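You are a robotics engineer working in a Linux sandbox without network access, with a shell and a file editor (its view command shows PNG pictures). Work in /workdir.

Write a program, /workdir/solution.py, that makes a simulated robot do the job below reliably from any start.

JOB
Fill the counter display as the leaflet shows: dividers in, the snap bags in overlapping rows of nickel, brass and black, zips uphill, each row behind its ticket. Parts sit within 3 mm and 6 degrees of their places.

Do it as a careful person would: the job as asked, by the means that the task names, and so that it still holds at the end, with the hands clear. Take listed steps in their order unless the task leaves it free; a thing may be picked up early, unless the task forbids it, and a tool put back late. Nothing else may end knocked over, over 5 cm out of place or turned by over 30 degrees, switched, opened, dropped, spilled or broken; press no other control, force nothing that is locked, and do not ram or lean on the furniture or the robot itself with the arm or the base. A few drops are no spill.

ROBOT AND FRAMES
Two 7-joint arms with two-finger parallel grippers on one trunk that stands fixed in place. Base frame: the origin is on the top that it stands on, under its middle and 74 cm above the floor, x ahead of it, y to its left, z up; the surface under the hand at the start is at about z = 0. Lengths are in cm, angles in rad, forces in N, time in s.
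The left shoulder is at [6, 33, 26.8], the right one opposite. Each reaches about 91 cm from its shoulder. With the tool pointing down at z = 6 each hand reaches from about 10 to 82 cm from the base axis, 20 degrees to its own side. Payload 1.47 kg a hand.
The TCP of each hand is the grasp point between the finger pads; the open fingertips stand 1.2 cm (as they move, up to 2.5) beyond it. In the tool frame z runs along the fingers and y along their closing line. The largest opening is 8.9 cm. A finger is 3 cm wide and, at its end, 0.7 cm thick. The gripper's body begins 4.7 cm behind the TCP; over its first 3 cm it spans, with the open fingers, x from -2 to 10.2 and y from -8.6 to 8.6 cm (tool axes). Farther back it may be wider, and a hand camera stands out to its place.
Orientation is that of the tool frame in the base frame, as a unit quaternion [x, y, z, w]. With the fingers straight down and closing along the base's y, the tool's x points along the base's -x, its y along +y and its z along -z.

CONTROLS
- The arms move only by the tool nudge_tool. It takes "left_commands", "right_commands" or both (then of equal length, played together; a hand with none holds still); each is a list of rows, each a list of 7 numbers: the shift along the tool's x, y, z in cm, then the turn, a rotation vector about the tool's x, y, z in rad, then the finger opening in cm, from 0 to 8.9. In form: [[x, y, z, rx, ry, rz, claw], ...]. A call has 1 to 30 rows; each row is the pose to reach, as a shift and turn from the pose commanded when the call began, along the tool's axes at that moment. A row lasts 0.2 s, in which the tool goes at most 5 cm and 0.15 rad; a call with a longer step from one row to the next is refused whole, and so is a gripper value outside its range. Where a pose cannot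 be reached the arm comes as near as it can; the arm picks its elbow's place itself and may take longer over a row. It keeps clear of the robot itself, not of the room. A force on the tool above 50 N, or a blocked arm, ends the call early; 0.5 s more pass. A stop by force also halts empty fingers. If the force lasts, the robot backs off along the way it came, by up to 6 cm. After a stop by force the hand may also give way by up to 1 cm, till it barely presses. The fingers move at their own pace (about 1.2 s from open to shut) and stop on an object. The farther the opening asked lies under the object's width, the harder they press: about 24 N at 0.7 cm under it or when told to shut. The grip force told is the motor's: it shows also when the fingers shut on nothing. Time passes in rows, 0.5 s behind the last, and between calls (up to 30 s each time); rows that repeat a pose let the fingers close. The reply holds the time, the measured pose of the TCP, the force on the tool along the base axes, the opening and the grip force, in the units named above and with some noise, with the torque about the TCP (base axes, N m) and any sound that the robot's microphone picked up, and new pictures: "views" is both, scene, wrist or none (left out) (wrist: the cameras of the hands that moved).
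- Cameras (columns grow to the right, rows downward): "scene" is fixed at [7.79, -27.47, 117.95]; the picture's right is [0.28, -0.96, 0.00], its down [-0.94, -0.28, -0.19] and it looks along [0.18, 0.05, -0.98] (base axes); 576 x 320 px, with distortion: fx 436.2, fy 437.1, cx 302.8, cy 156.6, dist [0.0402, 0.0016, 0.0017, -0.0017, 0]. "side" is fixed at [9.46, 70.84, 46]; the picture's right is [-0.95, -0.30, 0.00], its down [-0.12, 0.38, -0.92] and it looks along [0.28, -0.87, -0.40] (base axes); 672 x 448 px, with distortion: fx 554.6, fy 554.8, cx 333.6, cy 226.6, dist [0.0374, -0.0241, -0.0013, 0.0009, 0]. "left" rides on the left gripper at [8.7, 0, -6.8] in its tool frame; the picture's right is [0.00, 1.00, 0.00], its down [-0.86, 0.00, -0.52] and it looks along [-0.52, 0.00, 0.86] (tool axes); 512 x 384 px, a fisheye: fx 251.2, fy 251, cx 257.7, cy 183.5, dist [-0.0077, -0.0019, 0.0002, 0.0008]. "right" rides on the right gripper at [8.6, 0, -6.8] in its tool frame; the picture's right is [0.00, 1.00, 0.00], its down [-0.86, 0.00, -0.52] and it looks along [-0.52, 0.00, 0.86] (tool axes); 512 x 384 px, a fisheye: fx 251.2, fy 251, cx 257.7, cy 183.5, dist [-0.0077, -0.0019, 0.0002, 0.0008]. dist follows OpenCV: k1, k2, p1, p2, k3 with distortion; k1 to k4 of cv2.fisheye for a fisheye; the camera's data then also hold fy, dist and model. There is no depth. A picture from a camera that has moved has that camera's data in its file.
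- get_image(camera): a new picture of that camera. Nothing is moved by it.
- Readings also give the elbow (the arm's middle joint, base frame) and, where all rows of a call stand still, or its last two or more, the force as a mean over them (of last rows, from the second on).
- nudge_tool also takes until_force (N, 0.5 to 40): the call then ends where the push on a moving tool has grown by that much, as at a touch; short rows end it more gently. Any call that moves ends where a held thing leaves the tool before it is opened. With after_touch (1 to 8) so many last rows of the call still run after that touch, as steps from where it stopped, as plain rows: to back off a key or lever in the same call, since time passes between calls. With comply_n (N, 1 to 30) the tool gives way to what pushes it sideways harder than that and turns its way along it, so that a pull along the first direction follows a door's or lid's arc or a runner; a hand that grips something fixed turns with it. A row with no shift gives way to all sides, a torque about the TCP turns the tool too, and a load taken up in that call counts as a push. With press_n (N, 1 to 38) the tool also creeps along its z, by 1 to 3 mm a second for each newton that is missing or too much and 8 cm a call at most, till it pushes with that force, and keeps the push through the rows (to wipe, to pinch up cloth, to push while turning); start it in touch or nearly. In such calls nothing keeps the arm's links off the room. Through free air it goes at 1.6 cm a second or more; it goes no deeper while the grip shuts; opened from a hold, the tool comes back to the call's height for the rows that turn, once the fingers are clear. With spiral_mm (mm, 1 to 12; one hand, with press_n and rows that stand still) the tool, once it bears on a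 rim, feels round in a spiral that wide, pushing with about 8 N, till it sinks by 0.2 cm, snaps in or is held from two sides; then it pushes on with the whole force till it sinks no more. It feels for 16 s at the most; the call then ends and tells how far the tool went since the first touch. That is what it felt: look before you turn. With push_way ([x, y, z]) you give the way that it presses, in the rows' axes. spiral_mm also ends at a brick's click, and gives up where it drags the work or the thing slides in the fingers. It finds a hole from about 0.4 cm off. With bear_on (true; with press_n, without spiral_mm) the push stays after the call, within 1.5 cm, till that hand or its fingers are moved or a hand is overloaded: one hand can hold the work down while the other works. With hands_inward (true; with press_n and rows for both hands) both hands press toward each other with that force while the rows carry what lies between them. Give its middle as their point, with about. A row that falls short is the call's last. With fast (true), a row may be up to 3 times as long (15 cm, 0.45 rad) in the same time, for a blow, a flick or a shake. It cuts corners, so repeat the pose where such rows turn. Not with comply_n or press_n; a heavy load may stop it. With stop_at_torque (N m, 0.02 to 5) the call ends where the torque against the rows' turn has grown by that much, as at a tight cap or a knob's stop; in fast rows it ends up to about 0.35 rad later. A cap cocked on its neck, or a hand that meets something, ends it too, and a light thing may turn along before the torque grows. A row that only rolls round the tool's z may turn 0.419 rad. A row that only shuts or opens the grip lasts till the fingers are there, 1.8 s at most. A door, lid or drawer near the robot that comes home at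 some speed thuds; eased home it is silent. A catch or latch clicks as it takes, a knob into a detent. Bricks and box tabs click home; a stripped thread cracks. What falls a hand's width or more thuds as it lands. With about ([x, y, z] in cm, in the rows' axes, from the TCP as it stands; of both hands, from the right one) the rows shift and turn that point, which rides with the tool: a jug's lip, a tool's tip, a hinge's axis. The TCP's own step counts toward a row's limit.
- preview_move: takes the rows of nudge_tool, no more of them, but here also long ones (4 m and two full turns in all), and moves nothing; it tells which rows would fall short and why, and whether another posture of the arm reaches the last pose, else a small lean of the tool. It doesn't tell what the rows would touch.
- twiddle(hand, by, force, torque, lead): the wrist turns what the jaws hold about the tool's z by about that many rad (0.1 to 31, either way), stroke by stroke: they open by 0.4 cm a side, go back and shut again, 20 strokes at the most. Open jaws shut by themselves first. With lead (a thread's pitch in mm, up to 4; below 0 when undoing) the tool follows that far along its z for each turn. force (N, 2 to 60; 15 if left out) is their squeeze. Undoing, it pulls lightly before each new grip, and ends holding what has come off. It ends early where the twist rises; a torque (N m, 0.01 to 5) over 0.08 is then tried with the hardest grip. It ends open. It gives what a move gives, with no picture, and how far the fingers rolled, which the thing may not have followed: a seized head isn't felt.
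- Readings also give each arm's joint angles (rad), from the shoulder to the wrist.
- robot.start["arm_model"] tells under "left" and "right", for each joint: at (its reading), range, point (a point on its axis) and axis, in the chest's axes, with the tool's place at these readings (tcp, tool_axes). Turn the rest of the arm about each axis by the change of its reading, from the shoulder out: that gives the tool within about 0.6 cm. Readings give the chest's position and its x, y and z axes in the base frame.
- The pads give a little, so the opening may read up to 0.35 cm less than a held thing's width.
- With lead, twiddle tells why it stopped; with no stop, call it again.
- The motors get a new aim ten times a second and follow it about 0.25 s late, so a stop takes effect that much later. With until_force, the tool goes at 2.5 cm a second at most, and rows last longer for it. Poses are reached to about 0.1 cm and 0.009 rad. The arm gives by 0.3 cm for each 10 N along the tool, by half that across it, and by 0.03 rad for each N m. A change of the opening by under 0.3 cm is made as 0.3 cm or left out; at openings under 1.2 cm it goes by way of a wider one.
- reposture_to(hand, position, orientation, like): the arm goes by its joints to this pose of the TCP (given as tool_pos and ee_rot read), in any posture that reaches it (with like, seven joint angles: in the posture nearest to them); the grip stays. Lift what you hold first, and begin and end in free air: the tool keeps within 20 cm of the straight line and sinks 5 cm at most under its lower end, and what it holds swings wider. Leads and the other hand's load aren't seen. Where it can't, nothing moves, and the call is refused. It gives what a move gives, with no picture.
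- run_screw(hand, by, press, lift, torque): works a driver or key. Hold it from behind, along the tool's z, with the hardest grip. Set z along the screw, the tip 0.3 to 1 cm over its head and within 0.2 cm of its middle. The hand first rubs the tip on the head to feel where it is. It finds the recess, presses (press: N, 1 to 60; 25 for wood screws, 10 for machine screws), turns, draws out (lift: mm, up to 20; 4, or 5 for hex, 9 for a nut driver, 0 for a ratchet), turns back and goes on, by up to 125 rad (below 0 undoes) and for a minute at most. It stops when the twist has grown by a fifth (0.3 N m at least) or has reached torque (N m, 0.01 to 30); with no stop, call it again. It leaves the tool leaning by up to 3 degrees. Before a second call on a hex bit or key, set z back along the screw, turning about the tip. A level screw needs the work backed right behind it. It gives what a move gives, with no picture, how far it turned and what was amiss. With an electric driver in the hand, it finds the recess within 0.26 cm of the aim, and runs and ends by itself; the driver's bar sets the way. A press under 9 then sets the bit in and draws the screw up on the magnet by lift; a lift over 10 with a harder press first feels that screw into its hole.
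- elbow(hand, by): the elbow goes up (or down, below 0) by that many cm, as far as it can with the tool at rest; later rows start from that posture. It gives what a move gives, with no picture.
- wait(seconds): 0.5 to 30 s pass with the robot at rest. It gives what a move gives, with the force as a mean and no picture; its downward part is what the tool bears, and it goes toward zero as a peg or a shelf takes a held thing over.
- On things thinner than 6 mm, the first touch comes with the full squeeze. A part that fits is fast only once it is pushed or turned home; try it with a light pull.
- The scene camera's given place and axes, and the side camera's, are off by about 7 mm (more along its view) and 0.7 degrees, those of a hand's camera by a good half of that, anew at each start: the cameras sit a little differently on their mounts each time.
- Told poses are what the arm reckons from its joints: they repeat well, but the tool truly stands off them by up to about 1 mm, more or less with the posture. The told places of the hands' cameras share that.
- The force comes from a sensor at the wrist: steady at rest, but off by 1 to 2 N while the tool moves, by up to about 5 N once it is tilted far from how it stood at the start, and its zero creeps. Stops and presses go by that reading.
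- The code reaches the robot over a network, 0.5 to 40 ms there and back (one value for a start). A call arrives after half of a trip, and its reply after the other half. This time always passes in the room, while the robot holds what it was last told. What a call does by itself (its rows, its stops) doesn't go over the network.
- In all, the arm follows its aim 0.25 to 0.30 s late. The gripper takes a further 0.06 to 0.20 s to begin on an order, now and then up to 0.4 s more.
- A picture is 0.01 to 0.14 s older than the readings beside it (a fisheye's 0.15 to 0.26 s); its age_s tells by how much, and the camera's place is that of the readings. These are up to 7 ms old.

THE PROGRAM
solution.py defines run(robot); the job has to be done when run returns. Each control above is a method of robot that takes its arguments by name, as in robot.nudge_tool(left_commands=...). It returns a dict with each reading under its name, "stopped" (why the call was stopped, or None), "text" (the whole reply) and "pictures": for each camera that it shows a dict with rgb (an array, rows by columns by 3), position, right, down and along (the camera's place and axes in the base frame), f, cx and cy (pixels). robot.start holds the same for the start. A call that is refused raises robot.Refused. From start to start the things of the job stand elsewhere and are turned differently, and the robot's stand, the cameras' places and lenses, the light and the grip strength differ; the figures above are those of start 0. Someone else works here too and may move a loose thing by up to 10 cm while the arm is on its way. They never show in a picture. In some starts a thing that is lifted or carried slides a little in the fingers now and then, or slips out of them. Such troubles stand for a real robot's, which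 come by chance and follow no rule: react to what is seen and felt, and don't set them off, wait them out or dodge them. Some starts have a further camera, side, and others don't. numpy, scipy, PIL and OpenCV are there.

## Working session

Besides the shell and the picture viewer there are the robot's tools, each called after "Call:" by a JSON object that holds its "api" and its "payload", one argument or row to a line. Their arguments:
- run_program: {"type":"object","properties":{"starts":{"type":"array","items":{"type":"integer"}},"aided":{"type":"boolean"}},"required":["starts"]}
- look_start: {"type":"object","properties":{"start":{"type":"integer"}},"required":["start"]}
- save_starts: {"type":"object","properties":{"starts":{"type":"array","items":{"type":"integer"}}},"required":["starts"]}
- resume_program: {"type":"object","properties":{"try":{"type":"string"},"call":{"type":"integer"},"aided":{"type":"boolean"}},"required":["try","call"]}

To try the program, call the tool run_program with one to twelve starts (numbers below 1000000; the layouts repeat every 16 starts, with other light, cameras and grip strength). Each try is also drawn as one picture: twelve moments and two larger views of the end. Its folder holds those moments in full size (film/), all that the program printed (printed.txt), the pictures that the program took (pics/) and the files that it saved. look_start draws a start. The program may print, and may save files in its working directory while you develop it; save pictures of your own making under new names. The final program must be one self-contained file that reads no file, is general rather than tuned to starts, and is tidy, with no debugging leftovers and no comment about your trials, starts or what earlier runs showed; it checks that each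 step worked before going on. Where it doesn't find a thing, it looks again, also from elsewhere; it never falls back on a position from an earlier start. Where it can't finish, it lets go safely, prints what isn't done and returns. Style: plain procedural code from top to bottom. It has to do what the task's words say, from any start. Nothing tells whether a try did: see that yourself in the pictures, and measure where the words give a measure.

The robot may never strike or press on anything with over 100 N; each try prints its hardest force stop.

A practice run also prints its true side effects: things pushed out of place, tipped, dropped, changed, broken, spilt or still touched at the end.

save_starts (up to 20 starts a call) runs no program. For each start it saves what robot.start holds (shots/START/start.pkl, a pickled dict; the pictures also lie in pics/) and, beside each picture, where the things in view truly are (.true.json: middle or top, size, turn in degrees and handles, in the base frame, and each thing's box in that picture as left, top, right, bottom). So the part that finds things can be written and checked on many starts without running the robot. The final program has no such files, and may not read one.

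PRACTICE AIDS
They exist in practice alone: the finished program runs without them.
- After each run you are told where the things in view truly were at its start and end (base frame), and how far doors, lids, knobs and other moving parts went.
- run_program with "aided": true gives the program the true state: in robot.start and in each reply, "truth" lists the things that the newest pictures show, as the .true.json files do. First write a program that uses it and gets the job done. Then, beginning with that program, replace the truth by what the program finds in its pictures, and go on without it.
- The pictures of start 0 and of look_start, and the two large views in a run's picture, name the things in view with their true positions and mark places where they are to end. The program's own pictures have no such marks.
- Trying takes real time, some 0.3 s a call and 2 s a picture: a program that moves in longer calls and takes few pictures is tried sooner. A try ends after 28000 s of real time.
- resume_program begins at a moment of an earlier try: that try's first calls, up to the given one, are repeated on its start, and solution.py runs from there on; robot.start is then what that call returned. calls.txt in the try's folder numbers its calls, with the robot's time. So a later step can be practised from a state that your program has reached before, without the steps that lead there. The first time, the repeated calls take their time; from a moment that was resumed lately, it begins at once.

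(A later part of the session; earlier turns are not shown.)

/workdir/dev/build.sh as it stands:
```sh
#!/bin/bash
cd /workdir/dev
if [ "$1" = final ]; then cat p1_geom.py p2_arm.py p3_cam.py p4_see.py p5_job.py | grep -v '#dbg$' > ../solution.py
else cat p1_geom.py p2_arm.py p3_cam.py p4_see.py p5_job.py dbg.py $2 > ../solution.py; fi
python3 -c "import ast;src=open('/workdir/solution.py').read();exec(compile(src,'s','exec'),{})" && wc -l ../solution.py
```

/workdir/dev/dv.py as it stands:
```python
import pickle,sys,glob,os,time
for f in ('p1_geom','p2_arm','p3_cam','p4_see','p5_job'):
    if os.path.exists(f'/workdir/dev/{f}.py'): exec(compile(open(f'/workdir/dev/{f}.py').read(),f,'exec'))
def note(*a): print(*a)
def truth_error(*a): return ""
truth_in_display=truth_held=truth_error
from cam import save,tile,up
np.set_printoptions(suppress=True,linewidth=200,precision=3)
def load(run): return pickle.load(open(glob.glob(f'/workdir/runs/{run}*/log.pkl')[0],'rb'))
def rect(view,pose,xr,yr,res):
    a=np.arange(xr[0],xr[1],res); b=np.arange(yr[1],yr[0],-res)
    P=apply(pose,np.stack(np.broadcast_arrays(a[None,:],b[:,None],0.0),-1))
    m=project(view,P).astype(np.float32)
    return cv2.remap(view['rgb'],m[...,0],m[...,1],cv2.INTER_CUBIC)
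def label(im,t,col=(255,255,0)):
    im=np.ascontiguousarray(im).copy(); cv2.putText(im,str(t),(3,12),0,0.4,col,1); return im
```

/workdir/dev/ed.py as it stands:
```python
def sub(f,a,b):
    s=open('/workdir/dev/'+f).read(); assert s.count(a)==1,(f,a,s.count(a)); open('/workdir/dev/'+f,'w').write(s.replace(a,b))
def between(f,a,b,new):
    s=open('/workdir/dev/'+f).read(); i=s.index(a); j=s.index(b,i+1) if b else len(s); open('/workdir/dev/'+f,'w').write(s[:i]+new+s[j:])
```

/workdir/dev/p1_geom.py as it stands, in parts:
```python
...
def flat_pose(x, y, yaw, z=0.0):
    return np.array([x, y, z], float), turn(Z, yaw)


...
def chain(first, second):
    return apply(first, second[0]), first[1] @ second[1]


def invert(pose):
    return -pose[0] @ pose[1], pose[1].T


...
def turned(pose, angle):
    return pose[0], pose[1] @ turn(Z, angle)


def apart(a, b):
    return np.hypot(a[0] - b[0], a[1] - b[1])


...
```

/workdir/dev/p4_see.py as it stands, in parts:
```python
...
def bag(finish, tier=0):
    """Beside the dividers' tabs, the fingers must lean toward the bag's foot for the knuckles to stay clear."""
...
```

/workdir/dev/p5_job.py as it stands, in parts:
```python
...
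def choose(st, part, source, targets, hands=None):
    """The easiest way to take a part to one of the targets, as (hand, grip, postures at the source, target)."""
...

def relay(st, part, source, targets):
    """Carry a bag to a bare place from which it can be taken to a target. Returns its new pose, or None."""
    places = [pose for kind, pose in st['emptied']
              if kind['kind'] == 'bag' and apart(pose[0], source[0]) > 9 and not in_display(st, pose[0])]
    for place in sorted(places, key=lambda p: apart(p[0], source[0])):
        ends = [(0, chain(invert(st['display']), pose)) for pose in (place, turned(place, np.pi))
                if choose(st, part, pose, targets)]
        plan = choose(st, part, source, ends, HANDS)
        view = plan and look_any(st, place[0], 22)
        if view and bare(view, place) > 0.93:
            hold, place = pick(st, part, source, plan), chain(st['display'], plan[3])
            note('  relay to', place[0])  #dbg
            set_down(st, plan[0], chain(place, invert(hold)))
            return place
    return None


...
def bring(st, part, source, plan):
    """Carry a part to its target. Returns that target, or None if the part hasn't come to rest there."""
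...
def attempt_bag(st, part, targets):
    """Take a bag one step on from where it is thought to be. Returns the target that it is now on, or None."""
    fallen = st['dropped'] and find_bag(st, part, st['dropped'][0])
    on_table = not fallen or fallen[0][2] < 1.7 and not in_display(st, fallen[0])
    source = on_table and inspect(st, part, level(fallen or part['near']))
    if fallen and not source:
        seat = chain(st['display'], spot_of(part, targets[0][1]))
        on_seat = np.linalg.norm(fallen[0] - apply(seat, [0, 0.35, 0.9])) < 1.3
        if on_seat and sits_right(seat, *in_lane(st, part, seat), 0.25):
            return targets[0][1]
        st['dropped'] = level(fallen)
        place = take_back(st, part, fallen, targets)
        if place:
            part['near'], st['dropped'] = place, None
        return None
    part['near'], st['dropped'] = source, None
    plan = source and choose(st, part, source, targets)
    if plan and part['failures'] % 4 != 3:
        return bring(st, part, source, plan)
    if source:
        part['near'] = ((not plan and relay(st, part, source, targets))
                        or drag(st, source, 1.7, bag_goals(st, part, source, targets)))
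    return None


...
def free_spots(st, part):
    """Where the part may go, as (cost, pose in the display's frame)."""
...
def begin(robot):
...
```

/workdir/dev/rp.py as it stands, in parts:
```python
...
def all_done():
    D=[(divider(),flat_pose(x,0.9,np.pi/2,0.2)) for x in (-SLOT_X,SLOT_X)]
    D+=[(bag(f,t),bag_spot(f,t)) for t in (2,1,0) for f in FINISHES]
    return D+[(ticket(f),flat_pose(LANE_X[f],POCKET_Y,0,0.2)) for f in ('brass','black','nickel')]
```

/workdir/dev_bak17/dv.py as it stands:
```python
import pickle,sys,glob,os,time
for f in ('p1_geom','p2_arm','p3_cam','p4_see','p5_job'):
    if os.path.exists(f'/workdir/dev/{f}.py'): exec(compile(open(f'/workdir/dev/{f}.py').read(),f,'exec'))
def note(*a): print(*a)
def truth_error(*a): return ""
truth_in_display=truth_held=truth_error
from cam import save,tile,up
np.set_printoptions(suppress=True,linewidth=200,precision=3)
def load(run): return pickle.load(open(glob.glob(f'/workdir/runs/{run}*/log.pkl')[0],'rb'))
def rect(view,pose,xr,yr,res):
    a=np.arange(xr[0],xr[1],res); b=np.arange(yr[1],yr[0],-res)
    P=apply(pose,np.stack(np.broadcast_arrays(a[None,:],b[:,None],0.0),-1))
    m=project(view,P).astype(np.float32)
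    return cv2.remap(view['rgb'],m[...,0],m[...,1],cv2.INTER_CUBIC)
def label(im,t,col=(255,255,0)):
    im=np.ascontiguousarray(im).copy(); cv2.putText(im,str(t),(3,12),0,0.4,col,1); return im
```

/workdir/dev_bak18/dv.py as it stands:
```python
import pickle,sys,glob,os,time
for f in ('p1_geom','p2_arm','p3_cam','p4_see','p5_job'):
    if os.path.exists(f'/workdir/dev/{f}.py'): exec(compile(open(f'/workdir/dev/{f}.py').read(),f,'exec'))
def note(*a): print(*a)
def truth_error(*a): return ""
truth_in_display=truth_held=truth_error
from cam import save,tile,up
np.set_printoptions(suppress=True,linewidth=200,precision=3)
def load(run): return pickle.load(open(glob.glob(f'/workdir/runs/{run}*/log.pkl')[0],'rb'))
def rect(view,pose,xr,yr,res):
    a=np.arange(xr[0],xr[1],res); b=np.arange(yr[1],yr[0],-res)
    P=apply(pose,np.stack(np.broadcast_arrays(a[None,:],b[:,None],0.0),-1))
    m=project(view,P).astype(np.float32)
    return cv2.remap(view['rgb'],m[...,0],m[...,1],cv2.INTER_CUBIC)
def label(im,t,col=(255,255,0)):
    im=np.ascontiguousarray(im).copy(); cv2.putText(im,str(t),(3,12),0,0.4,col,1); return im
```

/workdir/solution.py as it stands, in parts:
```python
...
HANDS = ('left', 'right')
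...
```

```bash
cd /workdir; sed -n 878,990p dev/p5_job.py
```

```text
        return [(0, bag_spot(part['finish'], part['tier']))]
    if part['kind'] == 'ticket':
        return [(4 * half, flat_pose(LANE_X[part['finish']], POCKET_Y, half * np.pi, 0.2)) for half in (0, 1)]
    free = [x for x in (-SLOT_X, SLOT_X) if all(abs(spot[0][0] - x) > 1 for _, spot in st['done'])]
    return [(0, flat_pose(x, 0.9, yaw, 0.2)) for x in free for yaw in (np.pi / 2, -np.pi / 2)]


def fill(st, part):
    """Fetch a part and put it in its place."""
    targets = [(cost, chain(spot, (part['lead'] * Y, np.eye(3)))) for cost, spot in free_spots(st, part)]
    attempt = attempt_bag if part['kind'] == 'bag' else attempt_plate
    part['failures'], part['missed'], st['dropped'] = 0, False, None
    for guess in guesses(st, part, targets[0][1]):
        part['near'], limit = guess, min(part['failures'] + 10, MOST_FAILURES)
        while part['near'] and part['failures'] < limit:
            try:
                target = attempt(st, part, targets)
                if target:
                    st['done'].append((part, spot_of(part, target)))
                    return
            except Setback as reason:
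                note('SETBACK', reason)  #dbg
                if 'slipped' in str(reason): after_slip(st, part)  #dbg
                put_back(st)
            part['failures'] += bool(part['near'])
        if part['failures'] == MOST_FAILURES:
            break
    raise Setback(f"no {part['name']} can be found and brought to its place")


def check_dividers(st):
    """Feel whether the dividers are still home after the bags have gone in between them, and press them down if not."""
    for part, spot in [done for done in st['done'] if done[0]['kind'] == 'divider']:
        for force in (4, 12, 4, 20, 4):
            plan = choose(st, part, chain(st['display'], spot), [(0, spot)], st['calibrated'])
            if not plan:
                break
            hand, top = plan[0], touching(chain(chain(st['display'], spot), plan[1]), spot[0][2] + part['top'])
            if not travel(st, hand, shifted(top, 5 * Z), plan[2]):
                break
            high = press_top(st, part, hand, spot, force)
            rise(st, hand, top[0][2] + 5)
            if force == 4 and high < 0.25:
                break
        else:
            raise Setback("a divider stands too high and won't go down")


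def begin(robot):
    start = robot.start
    st = {'robot': robot, 'now': start, 'arms': {h: read_arm(start, h) for h in HANDS}, 'hands': HANDS,
          'gap': dict.fromkeys(HANDS, 8.9), 'mount': {h: np.zeros(6) for h in HANDS}, 'calibrated': [],
          'working': None, 'load': None, 'surveyed': False, 'display': None, 'dropped': None,
          'dice': np.random.default_rng(0),
          'tall': [], 'partner': [], 'refused': [], 'emptied': [], 'falls': [], 'done': []}
    st['aim'] = {h: pose_now(st, h) for h in HANDS}
    st['lens'] = {h: chain(invert(st['aim'][h]), make_view(start['pictures'][h])['told']) for h in HANDS}
    st['stand'] = stand_solids(st)
    return st


def withdraw(st):
    """Put down whatever is still held and take the hand away from the display."""
    try:
        put_back(st)
        if st['working'] and not park(st, st['working']):
            rise(st, st['working'], HIGH)
    except (Setback, st['robot'].Refused) as reason:
        print("The hand can't be taken away:", reason)


def run(robot):
    st = begin(robot)
    watch(st)  #dbg
    dividers = [divider(), divider()]
    bags = [bag(finish, tier) for tier in (2, 1, 0) for finish in FINISHES]
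    tickets = [ticket(finish) for finish in ('brass', 'black', 'nickel')]
    try:
        survey(st)
        for part in dividers + bags:
            fill(st, part)
        check_dividers(st)
        for part in tickets:
            fill(st, part)
    except (Setback, robot.Refused) as reason:
        print('Not finished:', reason)
        print('Not in place:', ', '.join(part['name'] for part in (dividers + bags + tickets)[len(st['done']):]))
    withdraw(st)
    finish_log(st)  #dbg
```

```bash
cd /workdir/dev; cat > e48.py <<'E'
from ed import *
f='p5_job.py'
sub(f,'''def relay(st, part, source, targets):
    """Carry a bag to a bare place from which it can be taken to a target. Returns its new pose, or None."""
''','''def upright(plan):
    """Whether there is a plan that holds a bag without the steep lean that brings the knuckles near the dividers."""
    return plan and plan[1][1][2, 2] < -0.8


def relay(st, part, source, targets, suits=bool):
    """Carry a bag to a bare place from which a plan that suits takes it to a target. Returns its new pose, or None."""
''')
sub(f,'''                if choose(st, part, pose, targets)]
        plan = choose(st, part, source, ends, HANDS)
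''','''                if suits(choose(st, part, pose, targets))]
        plan = ends and choose(st, part, source, ends, HANDS)
''')
sub(f,'''    if plan and part['failures'] % 4 != 3:
        return bring(st, part, source, plan)
    if source:
''','''    place = plan and not upright(plan) and part['failures'] < 3 and relay(st, part, source, targets, upright)
    if place:
        part['near'] = place
    elif plan and part['failures'] % 4 != 3:
        return bring(st, part, source, plan)
    elif source:
''')
E
python e48.py; ./build.sh final; python lint.py; awk 'length>120' ../solution.py; diff ../final_v5.py ../solution.py; grep -n "def survey" -A32 p5_job.py; grep -n "emptied" p*.py; grep -h "display\|tall" ../runs/047_start200/notes.txt | head -8 | cut -c1-300
```

```text
1927 ../solution.py
once: ['fall short', 'arm_model', 'point', '_finger_gap', 'text', "robot's body", ' ticket', ' bag', 'two sides', 'the fallen ', ' is out of reach', 'no ', 'chest position', 'axis', 'tcp', 'at', '_joint angles', 'position', 'model', 'soft_l1', ' has fallen over', ' over', 'Not finished:', 'Not in place:', 'chest axes', '_tool_pos', 'fy', 'cx', 'cy', ', ', '_ee_rot', 'down', 'along', 'tool_axes']
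undefined: set()
1442,1443c1442,1448
< def relay(st, part, source, targets):
<     """Carry a bag to a bare place from which it can be taken to a target. Returns its new pose, or None."""
---
> def upright(plan):
>     """Whether there is a plan that holds a bag without the steep lean that brings the knuckles near the dividers."""
>     return plan and plan[1][1][2, 2] < -0.8
> 
> 
> def relay(st, part, source, targets, suits=bool):
>     """Carry a bag to a bare place from which a plan that suits takes it to a target. Returns its new pose, or None."""
1448,1449c1453,1454
<                 if choose(st, part, pose, targets)]
<         plan = choose(st, part, source, ends, HANDS)
---
>                 if suits(choose(st, part, pose, targets))]
>         plan = ends and choose(st, part, source, ends, HANDS)
1800c1805,1808
<     if plan and part['failures'] % 4 != 3:
---
>     place = plan and not upright(plan) and part['failures'] < 3 and relay(st, part, source, targets, upright)
>     if place:
>         part['near'] = place
>     elif plan and part['failures'] % 4 != 3:
1802c1810
<     if source:
---
>     elif source:
60:def survey(st):
61-    """Map the table from high up, then calibrate the camera of the hand that is nearer to the display.
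62-
63-    Whatever lies beyond the mapped zone counts as tall."""
64-    for hand in HANDS:
65-        rise(st, hand, HIGH)
66-    views = [find_display(st), *sweep(st, 44, SWEEP[1:3])]
67-    beyond = flat_pose(65, st['display'][0][1], 0)
68-    for score, rough in search(views, LEAFLET_PATTERN, beyond, (20, 40), 0.7, degrees(-150, -30, 3)):
69-        note('leaflet %.2f' % score, rough[0], np.degrees(yaw_of(rough[1])))  #dbg
70-        if score > 0.55:
71-            exact = search(views, LEAFLET_PATTERN, rough, 2, 0.25, degrees(-4, 4, 1))[0][1]
72-            st['tall'].append(placed(exact, LEAFLET))
73-    for side in (-1, 1):
74-        st['tall'].append(solid(corners((20, 100), beyond[0][1] + side * np.array([ZONE + 3, 160]), (0, 28))))
75-    st['surveyed'] = True
76-    views += calibrate_hand(st, st['main'])
77-    st['views'] = [remount(view, st['mount'][view['hand']]) for view in views]
78-
79-
80-def is_loose(st, pose, views):
81-    """Whether a place lies on the open table, near the display and with bare wood around it."""
82-    local = apply(invert(st['display']), pose[0])
83-    wood = np.concatenate([values_at(view, WOOD, apply(pose, outline(4.6, 4.6, 0.3, 1.0))) for view in views])
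84-    return ((abs(local[0]) > 13 or abs(local[1]) > 12) and abs(pose[0][1] - st['display'][0][1]) < ZONE
85-            and clearance(pose[0] + Z, tall_solids(st)) > 0.3 and (wood > 0.5).sum() > 0.4 * np.isfinite(wood).sum())
86-
87-
88-def candidates(st, part, views, centre, reach, count):
89-    """Places on the open table that look like the part, as (score, pose), the best first."""
90-    found = search(views, part['pattern'], flat_pose(*centre[:2], 0), reach, 0.2, part['yaws'], tall_solids(st), count)
91-    found = [(score - 0.3 * wrong_finish(part, views, pose), pose)
92-             for score, pose in found if is_loose(st, pose, views)]
p5_job.py:100:    taken, base = solids_of(st['emptied']), st['arms'][st['main']]['base']
p5_job.py:104:    yield from [level(pose) for kind, pose in st['emptied'] if kind['kind'] == part['kind'] == 'ticket'][-1:]
p5_job.py:337:    st['emptied'].append((part, source))
p5_job.py:477:    places = [pose for kind, pose in st['emptied']
p5_job.py:725:    homes = [pose for kind, pose in st['emptied'] if kind['name'] == part['name']] or [chain(st['display'], plan[3])]
p5_job.py:752:    places = [turned(place, half) for kind, place in st['emptied'][::-1] for half in (0, np.pi)
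p5_job.py:940:          'tall': [], 'partner': [], 'refused': [], 'emptied': [], 'falls': [], 'done': []}
[9|60]   display 0.96 [ 36.76 -20.84   0.05] -90.39
[10|63]   display 0.99 [ 36.77 -20.84   0.06] -90.4
[11|78]   display 0.93 [ 36.75 -20.88   0.04] -90.49
[14|102]   display 1.00 [ 36.63 -20.79   0.02] -90.53
[15|104]   display 1.00 [ 36.62 -20.78   0.05] -90.51
[16|120]   display 0.92 [ 36.64 -20.77   0.01] -90.5
[19|148]   display 1.00 [ 36.74 -20.90   0.06] -90.49
[20|156]   display 1.00 [ 36.73 -20.92   0.06] -90.5
```

```bash
cd /workdir/dev; cat > t70.py <<'E'
from dv import *
import dv, time, json
dv.note=lambda *a:0
from rp import all_done
for n,hand in ((8,'right'),(3,'left'),(13,'right'),(11,'right'),(10,'right'),(12,'right'),(6,'right')):
    R=type('R',(),{})(); R.start=pickle.load(open(f'/workdir/shots/{n}/start.pkl','rb')); st=begin(R)
    T={}
    for f in glob.glob(f'/workdir/shots/{n}/pics/*.true.json'):
        d=json.load(open(f)); d=d if isinstance(d,list) else d.get('things',d)
        for t in d: T[(t['name'],tuple(np.round(t['centre'])))]=t
    T=list(T.values())
    D=[t for t in T if t['name']=='counter display']
    if not D: print(n,'no display'); continue
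    st['display']=flat_pose(*D[0]['centre'][:2],np.radians(D[0]['yaw'])); st['main']=hand; st['surveyed']=True
    st['done']=all_done()[:8]
    B=[(t['name'].split()[0],chain(flat_pose(*t['centre'][:2],np.radians(t['yaw'])),(-1.0*Y,np.eye(3)))) for t in T if 'snap bag' in t['name']]
    for fin,src in B:
        part=bag(fin,0); targets=[(c,chain(s,(part['lead']*Y,np.eye(3)))) for c,s in free_spots(st,part)]
        t0=time.time(); plan=choose(st,part,src,targets)
        out='%d %s %s plan %s'%(n,fin,src[0][:2].round(),plan and (plan[0],plan[1][1][2,2].round(2)))
        if plan and not upright(plan):
            k=0;m=0
            for _,place in B:
                if apart(place[0],src[0])>9:
                    ends=[(0,chain(invert(st['display']),p)) for p in (place,turned(place,np.pi)) if upright(choose(st,part,p,targets))]
                    k+=bool(ends); m+=bool(ends and choose(st,part,src,ends,HANDS))
            out+=' relay places %d, with plan %d'%(k,m)
        print(out,'%.1fs'%(time.time()-t0),flush=True)
E
timeout 200 python t70.py
```

```text
8 nickel [17. -1.] plan ('right', np.float64(-0.94)) 0.1s
8 nickel [40.  8.] plan ('right', np.float64(-0.94)) 0.2s
8 nickel [ 18. -57.] plan ('right', np.float64(-0.98)) 0.2s
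8 brass [13. 18.] plan ('right', np.float64(-0.94)) 0.4s
8 brass [37. -3.] plan ('right', np.float64(-0.94)) 0.2s
8 brass [ 17. -31.] plan ('right', np.float64(-0.98)) 0.1s
8 black [25. 10.] plan ('right', np.float64(-0.94)) 0.2s
8 black [42. 20.] plan ('right', np.float64(-0.94)) 0.3s
8 black [ 24. -48.] plan ('right', np.float64(-0.98)) 0.3s
3 nickel [18. 75.] plan ('left', np.float64(-0.98)) 0.1s
3 nickel [32. 82.] plan ('left', np.float64(-0.98)) 0.1s
3 nickel [ 6. 21.] plan None 0.0s
3 brass [11. 94.] plan ('left', np.float64(-0.98)) 0.2s
3 brass [33. 74.] plan ('left', np.float64(-0.98)) 0.1s
3 brass [19. 36.] plan ('left', np.float64(-0.98)) 0.1s
3 black [14. 83.] plan ('left', np.float64(-0.98)) 0.2s
3 black [43. 92.] plan ('left', np.float64(-0.98)) 0.3s
3 black [17. 26.] plan ('left', np.float64(-0.98)) 0.1s
13 nickel [22. -1.] plan ('right', np.float64(-0.94)) 0.1s
13 nickel [44. 10.] plan ('right', np.float64(-0.94)) 0.2s
13 nickel [ 12. -57.] plan ('right', np.float64(-0.98)) 0.2s
13 brass [23. 18.] plan ('right', np.float64(-0.98)) 0.2s
13 brass [35.  3.] plan ('right', np.float64(-0.98)) 0.2s
13 brass [ 20. -40.] plan ('right', np.float64(-0.98)) 0.2s
13 black [10.  5.] plan ('right', np.float64(-0.73)) relay places 0, with plan 0 3.8s
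13 black [39. 18.] plan None 0.3s
13 black [ 19. -48.] plan ('right', np.float64(-0.73)) relay places 0, with plan 0 3.3s
11 nickel [12. -1.] plan ('right', np.float64(-0.98)) 0.1s
11 nickel [37.  7.] plan ('right', np.float64(-0.94)) 0.2s
11 nickel [ 15. -59.] plan ('right', np.float64(-0.94)) 0.2s
11 brass [19. 17.] plan None 0.3s
11 brass [29. -1.] plan ('right', np.float64(-0.98)) 0.1s
11 brass [ 23. -39.] plan ('right', np.float64(-0.94)) 0.2s
11 black [22.  7.] plan ('right', np.float64(-0.87)) 0.2s
11 black [42. 18.] plan None 0.3s
11 black [ 13. -49.] plan ('right', np.float64(-0.87)) 0.2s
10 nickel [23. -2.] plan ('right', np.float64(-0.94)) 0.1s
10 nickel [36.  9.] plan ('right', np.float64(-0.94)) 0.1s
10 nickel [ 20. -58.] plan ('right', np.float64(-0.98)) 0.1s
10 brass [22. 19.] plan ('right', np.float64(-0.87)) 0.2s
10 brass [33. -2.] plan ('right', np.float64(-0.98)) 0.2s
10 brass [ 18. -40.] plan ('right', np.float64(-0.94)) 0.3s
10 black [15.  8.] plan None 0.1s
10 black [48. 14.] plan None 0.2s
10 black [ 21. -50.] plan ('right', np.float64(-0.73)) relay places 0, with plan 0 2.8s
12 nickel [ 14. -11.] plan ('right', np.float64(-0.98)) 0.1s
12 nickel [35.  8.] plan ('right', np.float64(-0.98)) 0.1s
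12 nickel [ 15. -59.] plan ('right', np.float64(-0.98)) 0.1s
12 brass [22. 19.] plan ('right', np.float64(-0.98)) 0.1s
12 brass [31. -0.] plan ('right', np.float64(-0.98)) 0.1s
12 brass [ 20. -32.] plan ('right', np.float64(-1.0)) 0.1s
12 black [17.  4.] plan ('right', np.float64(-0.98)) 0.1s
12 black [41. 16.] plan ('right', np.float64(-0.98)) 0.2s
12 black [ 23. -45.] plan ('right', np.float64(-0.98)) 0.1s
6 nickel [ 11. -12.] plan ('right', np.float64(-0.87)) 0.3s
6 nickel [48.  2.] plan ('right', np.float64(-0.94)) 0.2s
6 nickel [ 16. -58.] plan ('right', np.float64(-0.98)) 0.2s
6 brass [13. 15.] plan ('right', np.float64(-0.98)) 0.3s
6 brass [35.  4.] plan ('right', np.float64(-0.94)) 0.2s
6 brass [ 18. -37.] plan None 0.0s
6 black [12.  3.] plan ('right', np.float64(-0.98)) 0.0s
6 black [27. 20.] plan ('right', np.float64(-0.87)) 0.2s
6 black [ 16. -48.] plan ('right', np.float64(-0.94)) 0.2s
```

```bash
cd /workdir; grep -n "brass bag at \[ 1[67]" -B8 -A14 runs/047_start200/notes.txt | cut -c1-200 | head -90; sed -n 1,40p dev/dv.py; grep -n "def sway" -A14 dev/p*.py; grep -n "def reach_for" -A24 dev/p*.py
```

```text
110-[43|335]   gripped 4.8 14.2 [0.1, 0.2, 1.1]
111-[44|342]   display 1.00 [ 36.90 -20.75   0.07] -90.62
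112-[45|350]   display 0.96 [ 36.94 -20.72   0.09] -90.48
113-[45|350]   TRUE [-8.36 -4.87  3.20] yaw -1 tilt 22
114-[45|350]   misfit 0.46 [-0.20  0.35 -0.00] 1.0 0.65
115-[45|350] guesses brass bag ['0.91 (17,-31)', '0.45 (29,26)', '0.45 (44,27)']
116-[46|357]   pile 0.67 [ 16.96 -30.60   0.00] err [-0.09 -0.84] 2.0
117-[46|357]   flap -0.011 0.056 shine 0.86
118:[46|357] brass bag at [ 16.96 -30.60   0.00] plan right [ 0.00 -0.19 -0.98] [ 1.61 -0.81 -1.04  2.86  2.50 -1.04 -1.95]
119-[46|358] REFUSED reposture_to it found no way there; nothing moved [ 1.98 -0.82 -1.58  2.52  2.52 -1.19  0.99] [-1.27 -0.76  1.03  2.86 -2.50 -1.04  2.26] [ 17.39 -30.59  10.29]
120-[46|362] REFUSED reposture_to it found no way there; nothing moved [ 0.38 -0.79 -0.29  2.69  0.01 -1.12  1.61] [-1.27 -0.76  1.03  2.86 -2.50 -1.04  2.26] [ 17.39 -30.59  10.29]
121-[46|364] REFUSED reposture_to it found no way there; nothing moved [-0.36 -0.76  0.32  2.79 -1.24 -1.03  1.90] [-1.27 -0.76  1.03  2.86 -2.50 -1.04  2.26] [ 17.39 -30.59  10.29]
122-[46|366] REFUSED reposture_to it found no way there; nothing moved [-0.78 -0.73  0.64  2.83 -1.89 -1.00  2.08] [-1.27 -0.76  1.03  2.86 -2.50 -1.04  2.26] [ 17.39 -30.59  10.29]
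123-[46|368] SETBACK the right hand can't get there
124-[46|368]   route 2 [-1.82 -0.76  1.62  2.51 -2.50 -1.20 -0.81]
125-[47|375]   pile 0.70 [ 16.85 -30.68   0.00] err [-0.00 -0.95] 2.5
126-[47|375]   flap -0.012 0.074 shine 0.78
127:[47|375] brass bag at [ 16.85 -30.68   0.00] plan right [-0.00 -0.68 -0.73] [ 1.20  1.02 -1.40  2.49 -2.50 -1.41 -0.95]
128-[47|377]   route 3 [-1.04  1.15  1.46  2.49  2.50 -1.41  1.16]
129-[47|384] REFUSED reposture_to it found no way there; nothing moved [-0.92  0.94  1.55  2.34  2.22 -1.50  0.74] [-1.04  1.15  1.46  2.49  2.50 -1.41  1.16] [ 18.42 -30.64  10.46]
130-[48|387]   pile 0.61 [ 16.95 -30.58   0.00] err [-0.10 -0.86] 2.5
131-[48|393]   gripped 4.8 13.8 [0.0, 0.1, 1.0]
132-[48|395] STOP nudge_tool stopped in row 3 (right hand): the held thing left the tool; the commanded pose is now the measured one
133-[48|396] SETBACK the brass bag slipped out of the fingers
134-[48|396] SLIP brass bag tool [ 18.41 -30.54  10.98] lifts 10
135-[48|396]    after scene [('brass snap bag', [37.5, -20.9, 3.2], -91.0, 22), ('brass snap bag', [43.3, -21.0, 3.2], -91.0, 22), ('brass snap bag', [18.3, -30.2, 0.9], -82.0, 1)]
136-[48|396]    after right [('brass snap bag', [37.5, -20.9, 3.2], -91.0, 22), ('brass snap bag', [43.3, -21.0, 3.2], -91.0, 22), ('brass snap bag', [18.3, -30.2, 0.9], -82.0, 1)]
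137-[48|396] REFUSED reposture_to it found no way there; nothing moved [-0.77  0.56  1.01  2.42  2.87 -1.18  0.53] [-1.35  0.51  1.74  2.32  2.85 -1.35  0.64] [ 24.12 -30.43  20.33]
138-[48|396] REFUSED reposture_to it found no way there; nothing moved [-0.77  0.56  1.01  2.42  2.87 -1.18  0.53] [-1.06  0.54  1.38  2.37  2.86 -1.27  0.59] [ 21.76 -30.05  15.30]
139-[48|399] REFUSED reposture_to it found no way there; nothing moved [-0.79  0.28  0.99  2.36  3.05 -1.22  0.28] [-1.35  0.51  1.74  2.32  2.85 -1.35  0.64] [ 24.12 -30.43  20.33]
140-[48|399] REFUSED reposture_to it found no way there; nothing moved [-0.79  0.28  0.99  2.36  3.05 -1.22  0.28] [-1.07  0.40  1.36  2.34  2.95 -1.29  0.46] [ 22.42 -29.94  17.23]
141-[48|399] REFUSED reposture_to it found no way there; nothing moved [-0.79  0.28  0.99  2.36  3.05 -1.22  0.28] [-0.74 -0.79  0.70  2.60  0.34  1.66  2.78] [ 24.12 -30.43  20.33]
142-[49|405]   stray? ['0.82 (17,-31)']
143-[50|410]   stray level [ 17.21 -30.34   0.90] 100.0 [0.00 0.08 1.00] [([37.5, -20.9, 3.2], -91.0, 22), ([43.3, -21.0, 3.2], -91.0, 22), ([18.3, -30.2, 0.9], -82.0, 1)]
144-[51|417]   pile 0.69 [ 17.29 -30.28   0.00] err [-0.06 -1.01] 2.0
145-[51|417]   flap -0.014 0.047 shine 0.89
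146:[51|417] brass bag at [ 17.29 -30.28   0.00] plan right [ 0.00 -0.19 -0.98] [-1.23 -0.76  1.05  2.85 -2.50 -1.03  2.17]
147-[51|419]   route 2 [-1.23 -0.76  1.05  2.85 -2.50 -1.03  2.17]
148-[51|423] REFUSED reposture_to it found no way there; nothing moved [-0.73 -0.64  0.64  2.77 -1.46 -0.28 -0.08] [-1.23 -0.76  1.05  2.85 -2.50 -1.03  2.17] [ 17.72 -30.20  10.29]
149-[51|425] REFUSED reposture_to it found no way there; nothing moved [-0.95 -0.69  0.83  2.81 -2.00 -0.64  1.06] [-1.23 -0.76  1.05  2.85 -2.50 -1.03  2.17] [ 17.72 -30.20  10.29]
150-[51|426] REFUSED reposture_to it found no way there; nothing moved [-1.08 -0.73  0.93  2.83 -2.25 -0.84  1.62] [-1.23 -0.76  1.05  2.85 -2.50 -1.03  2.17] [ 17.72 -30.20  10.29]
151-[51|426] REFUSED reposture_to it found no way there; nothing moved [-1.08 -0.73  0.93  2.83 -2.25 -0.84  1.62] [-1.15 -0.74  0.99  2.84 -2.38 -0.94  1.89] [ 22.23 -28.97   9.80]
152-[51|428] REFUSED reposture_to it found no way there; nothing moved [-0.99 -0.59  0.91  2.81 -2.52 -0.83  2.10] [-1.23 -0.76  1.05  2.85 -2.50 -1.03  2.17] [ 17.72 -30.20  10.29]
153-[51|429] SETBACK the right hand can't get there
154-[51|429]   route 2 [ 0.65 -0.53  0.00  2.90 -0.14  1.21  2.91]
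155-[52|435]   pile 0.70 [ 17.35 -30.32   0.00] err [-0.01 -0.96] 1.5
156-[52|435]   flap -0.011 0.058 shine 0.87
157-[52|438]   route 2 [-1.35 -0.10  0.00  1.86  0.00  1.38  1.79]
158-[52|445]   route 2 [1.29 0.73 0.00 1.32 0.33 1.15 1.31]
159-[52|449] REFUSED reposture_to it found no way there; nothing moved [ 0.07 -0.05  0.47  1.66 -0.17  1.02  0.44] [1.29 0.73 0.00 1.32 0.33 1.15 1.31] [ 18.05 -30.20  11.96]
160-[52|451] REFUSED reposture_to it found no way there; nothing moved [0.67 0.34 0.25 1.49 0.07 1.09 0.88] [1.29 0.73 0.00 1.32 0.33 1.15 1.31] [ 18.05 -30.20  11.96]
--
164-[52|453]   route 2 [ 1.72  0.85 -0.70  1.28  0.83  1.33  1.08]
165-[52|453] REFUSED reposture_to it found no way there; nothing moved [ 0.90  0.69  0.41  1.37 -0.01  1.12  1.35] [ 1.28  0.67 -0.08  1.33  0.33  1.38  1.29] [ 19.78 -24.57  14.26]
166-[52|453] REFUSED reposture_to it found no way there; nothing moved [ 0.90  0.69  0.41  1.37 -0.01  1.12  1.35] [1.29 0.73 0.00 1.32 0.33 1.15 1.31] [ 18.05 -30.20  11.96]
167-[52|453] SETBACK the left hand can't get there
168-[52|453]   route 2 [-1.35 -0.10  0.00  1.86 -0.00  1.38  1.79]
169-[52|458]   route 2 [ 0.64 -0.53  0.00  2.90 -0.14  1.21  2.91]
170-[53|465]   pile 0.69 [ 17.34 -30.32   0.00] err [-0.01 -0.97] 0.5
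171-[53|465]   flap -0.007 0.067 shine 0.96
172:[53|465] brass bag at [ 17.34 -30.32   0.00] plan right [-0.00 -0.68 -0.73] [-0.93  1.12  1.44  2.47  2.50 -1.42  1.09]
173-[53|465]   route 2 [-0.93  1.12  1.44  2.47  2.50 -1.42  1.09]
174-[53|469] REFUSED reposture_to it found no way there; nothing moved [-0.88  0.46  1.53  1.86  2.74 -1.32  1.42] [-0.93  1.12  1.44  2.47  2.50 -1.42  1.09] [ 18.89 -30.09  10.46]
175-[53|471] REFUSED reposture_to it found no way there; nothing moved [-0.90  0.75  1.45  2.16  2.65 -1.36  1.21] [-0.93  1.12  1.44  2.47  2.50 -1.42  1.09] [ 18.89 -30.09  10.46]
176-[54|474]   pile 0.60 [ 17.42 -30.16   0.00] err [-0.16 -0.87] 3.5
177-[54|480]   gripped 4.8 13.8 [0.3, 0.2, 1.4]
178-[55|486]   display 0.98 [ 36.88 -20.69   0.02] -90.45
179-[56|494]   display 0.83 [ 36.84 -20.68   0.03] -90.53
180-[56|494]   TRUE [-0.05 -5.00  3.20] yaw -0 tilt 22
181-[56|494]   misfit 0.54 [ 0.10  0.60 -0.00] -2.0 0.65
182-[56|494] guesses black bag ['0.83 (24,10)']
183-[57|498]   pile 0.69 [24.37 10.55  0.00] err [-0.13 -1.15] -1.0
184-[57|498]   flap -0.006 0.053 shine 0.42
185-[57|498] black bag at [24.37 10.55  0.00] plan right [-0.00 -0.35 -0.94] [ 1.02  0.29  0.00  2.05  0.39  0.99 -2.25]
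186-[57|500]   route 2 [ 1.02  0.29  0.00  2.05  0.39  0.99 -2.25]
import pickle,sys,glob,os,time
for f in ('p1_geom','p2_arm','p3_cam','p4_see','p5_job'):
    if os.path.exists(f'/workdir/dev/{f}.py'): exec(compile(open(f'/workdir/dev/{f}.py').read(),f,'exec'))
def note(*a): print(*a)
def truth_error(*a): return ""
truth_in_display=truth_held=truth_error
from cam import save,tile,up
np.set_printoptions(suppress=True,linewidth=200,precision=3)
def load(run): return pickle.load(open(glob.glob(f'/workdir/runs/{run}*/log.pkl')[0],'rb'))
def rect(view,pose,xr,yr,res):
    a=np.arange(xr[0],xr[1],res); b=np.arange(yr[1],yr[0],-res)
    P=apply(pose,np.stack(np.broadcast_arrays(a[None,:],b[:,None],0.0),-1))
    m=project(view,P).astype(np.float32)
    return cv2.remap(view['rgb'],m[...,0],m[...,1],cv2.INTER_CUBIC)
def label(im,t,col=(255,255,0)):
    im=np.ascontiguousarray(im).copy(); cv2.putText(im,str(t),(3,12),0,0.4,col,1); return im
dev/p2_arm.py:161:def sway(st, hand, a, b):
dev/p2_arm.py-162-    """A cost for tipping a load far over on the way between two postures, as happens when the wrist flips."""
dev/p2_arm.py-163-    return 8 * max(0, 0.85 + forward(st['arms'][hand], (a + b) / 2)[0][1][2, 2])
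dev/p2_arm.py-164-
dev/p2_arm.py-165-
dev/p2_arm.py-166-def settle(st, hand, reply, aim):
dev/p2_arm.py-167-    """Take note of a move's outcome. Returns whether the hand got to its aim; raises Setback if it lost its load."""
dev/p2_arm.py-168-    st['now'] = reply
dev/p2_arm.py-169-    arrived = not reply['stopped'] and np.linalg.norm(aim[0] - pose_now(st, hand)[0]) < 0.6
dev/p2_arm.py-170-    st['aim'][hand] = aim if arrived else pose_now(st, hand)
dev/p2_arm.py-171-    if st['load'] and ('left the tool' in (reply['stopped'] or '') or gap_now(st, hand) < st['load']['least gap']):
dev/p2_arm.py-172-        name, st['load'], st['dropped'] = st['load']['name'], None, flat_pose(*st['aim'][hand][0][:2], 0)
dev/p2_arm.py-173-        st['falls'].append((name, st['dropped']))
dev/p2_arm.py-174-        raise Setback(f'the {name} slipped out of the fingers')
dev/p2_arm.py-175-    return arrived
dev/p5_job.py:211:def reach_for(st, hand, pose, gap, floor):
dev/p5_job.py-212-    """Postures in which the hand can come straight down to the pose with its camera above the floor's height."""
dev/p5_job.py-213-    if refused(st, hand, pose) or apply(pose, [10.2, 0, -5.9])[2] < floor:
dev/p5_job.py-214-        return []
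dev/p5_job.py-215-    return postures(st, hand, [shifted(pose, HOVER * Z), pose], gap)
dev/p5_job.py-216-
dev/p5_job.py-217-
dev/p5_job.py-218-def choose(st, part, source, targets, hands=None):
dev/p5_job.py-219-    """The easiest way to take a part to one of the targets, as (hand, grip, postures at the source, target)."""
dev/p5_job.py-220-    best, least = None, np.inf
dev/p5_job.py-221-    ways = [(penalty + 3 * (hand != st['main']), hand, grip)
dev/p5_job.py-222-            for hand in hands or st['hands'] for penalty, grip in part['grips']]
dev/p5_job.py-223-    for penalty, hand, grip in sorted(ways, key=lambda w: w[0]):
dev/p5_job.py-224-        if penalty > least:
dev/p5_job.py-225-            break
dev/p5_job.py-226-        picks = reach_for(st, hand, chain(source, grip), part['open'][0], part['camera floor'])
dev/p5_job.py-227-        for extra, target in targets:
dev/p5_job.py-228-            if not picks or penalty + picks[0][0] + extra > least:
dev/p5_job.py-229-                continue
dev/p5_job.py-230-            puts = reach_for(st, hand, chain(chain(st['display'], target), grip), part['release'], 5.3)
dev/p5_job.py-231-            for pick, put in ((a, b) for a in picks for b in puts):
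dev/p5_job.py-232-                cost = penalty + extra + pick[0] + put[0] + effort(pick[1], put[1]) + sway(st, hand, pick[1], put[1])
dev/p5_job.py-233-                if cost < least:
dev/p5_job.py-234-                    best, least = (hand, grip, [(p[0] + 3 * (p is not pick), p[1]) for p in picks], target), cost
dev/p5_job.py-235-    return best
```

```bash
cd /workdir/dev; cat > e49.py <<'E'
from ed import *
f='p5_job.py'
sub(f,'''    place = plan and not upright(plan) and part['failures'] < 3 and relay(st, part, source, targets, upright)
    if place:
        part['near'] = place
    elif plan and part['failures'] % 4 != 3:
        return bring(st, part, source, plan)
    elif source:
''','''    if plan and part['failures'] % 4 != 3:
        place = not upright(plan) and relay(st, part, source, targets, upright)
        if not place:
            return bring(st, part, source, plan)
        part['near'] = place
    elif source:
''')
E
python e49.py; ./build.sh final; python lint.py | tail -1; awk 'length>120' ../solution.py; cd ..; cp solution.py final_v6.py; cp -r dev dev_bak19; diff final_v5.py solution.py
```

```text
1927 ../solution.py
undefined: set()
1442,1443c1442,1448
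< def relay(st, part, source, targets):
<     """Carry a bag to a bare place from which it can be taken to a target. Returns its new pose, or None."""
---
> def upright(plan):
>     """Whether there is a plan that holds a bag without the steep lean that brings the knuckles near the dividers."""
>     return plan and plan[1][1][2, 2] < -0.8
> 
> 
> def relay(st, part, source, targets, suits=bool):
>     """Carry a bag to a bare place from which a plan that suits takes it to a target. Returns its new pose, or None."""
1448,1449c1453,1454
<                 if choose(st, part, pose, targets)]
<         plan = choose(st, part, source, ends, HANDS)
---
>                 if suits(choose(st, part, pose, targets))]
>         plan = ends and choose(st, part, source, ends, HANDS)
1801,1802c1806,1810
<         return bring(st, part, source, plan)
<     if source:
---
>         place = not upright(plan) and relay(st, part, source, targets, upright)
>         if not place:
>             return bring(st, part, source, plan)
>         part['near'] = place
>     elif source:
```

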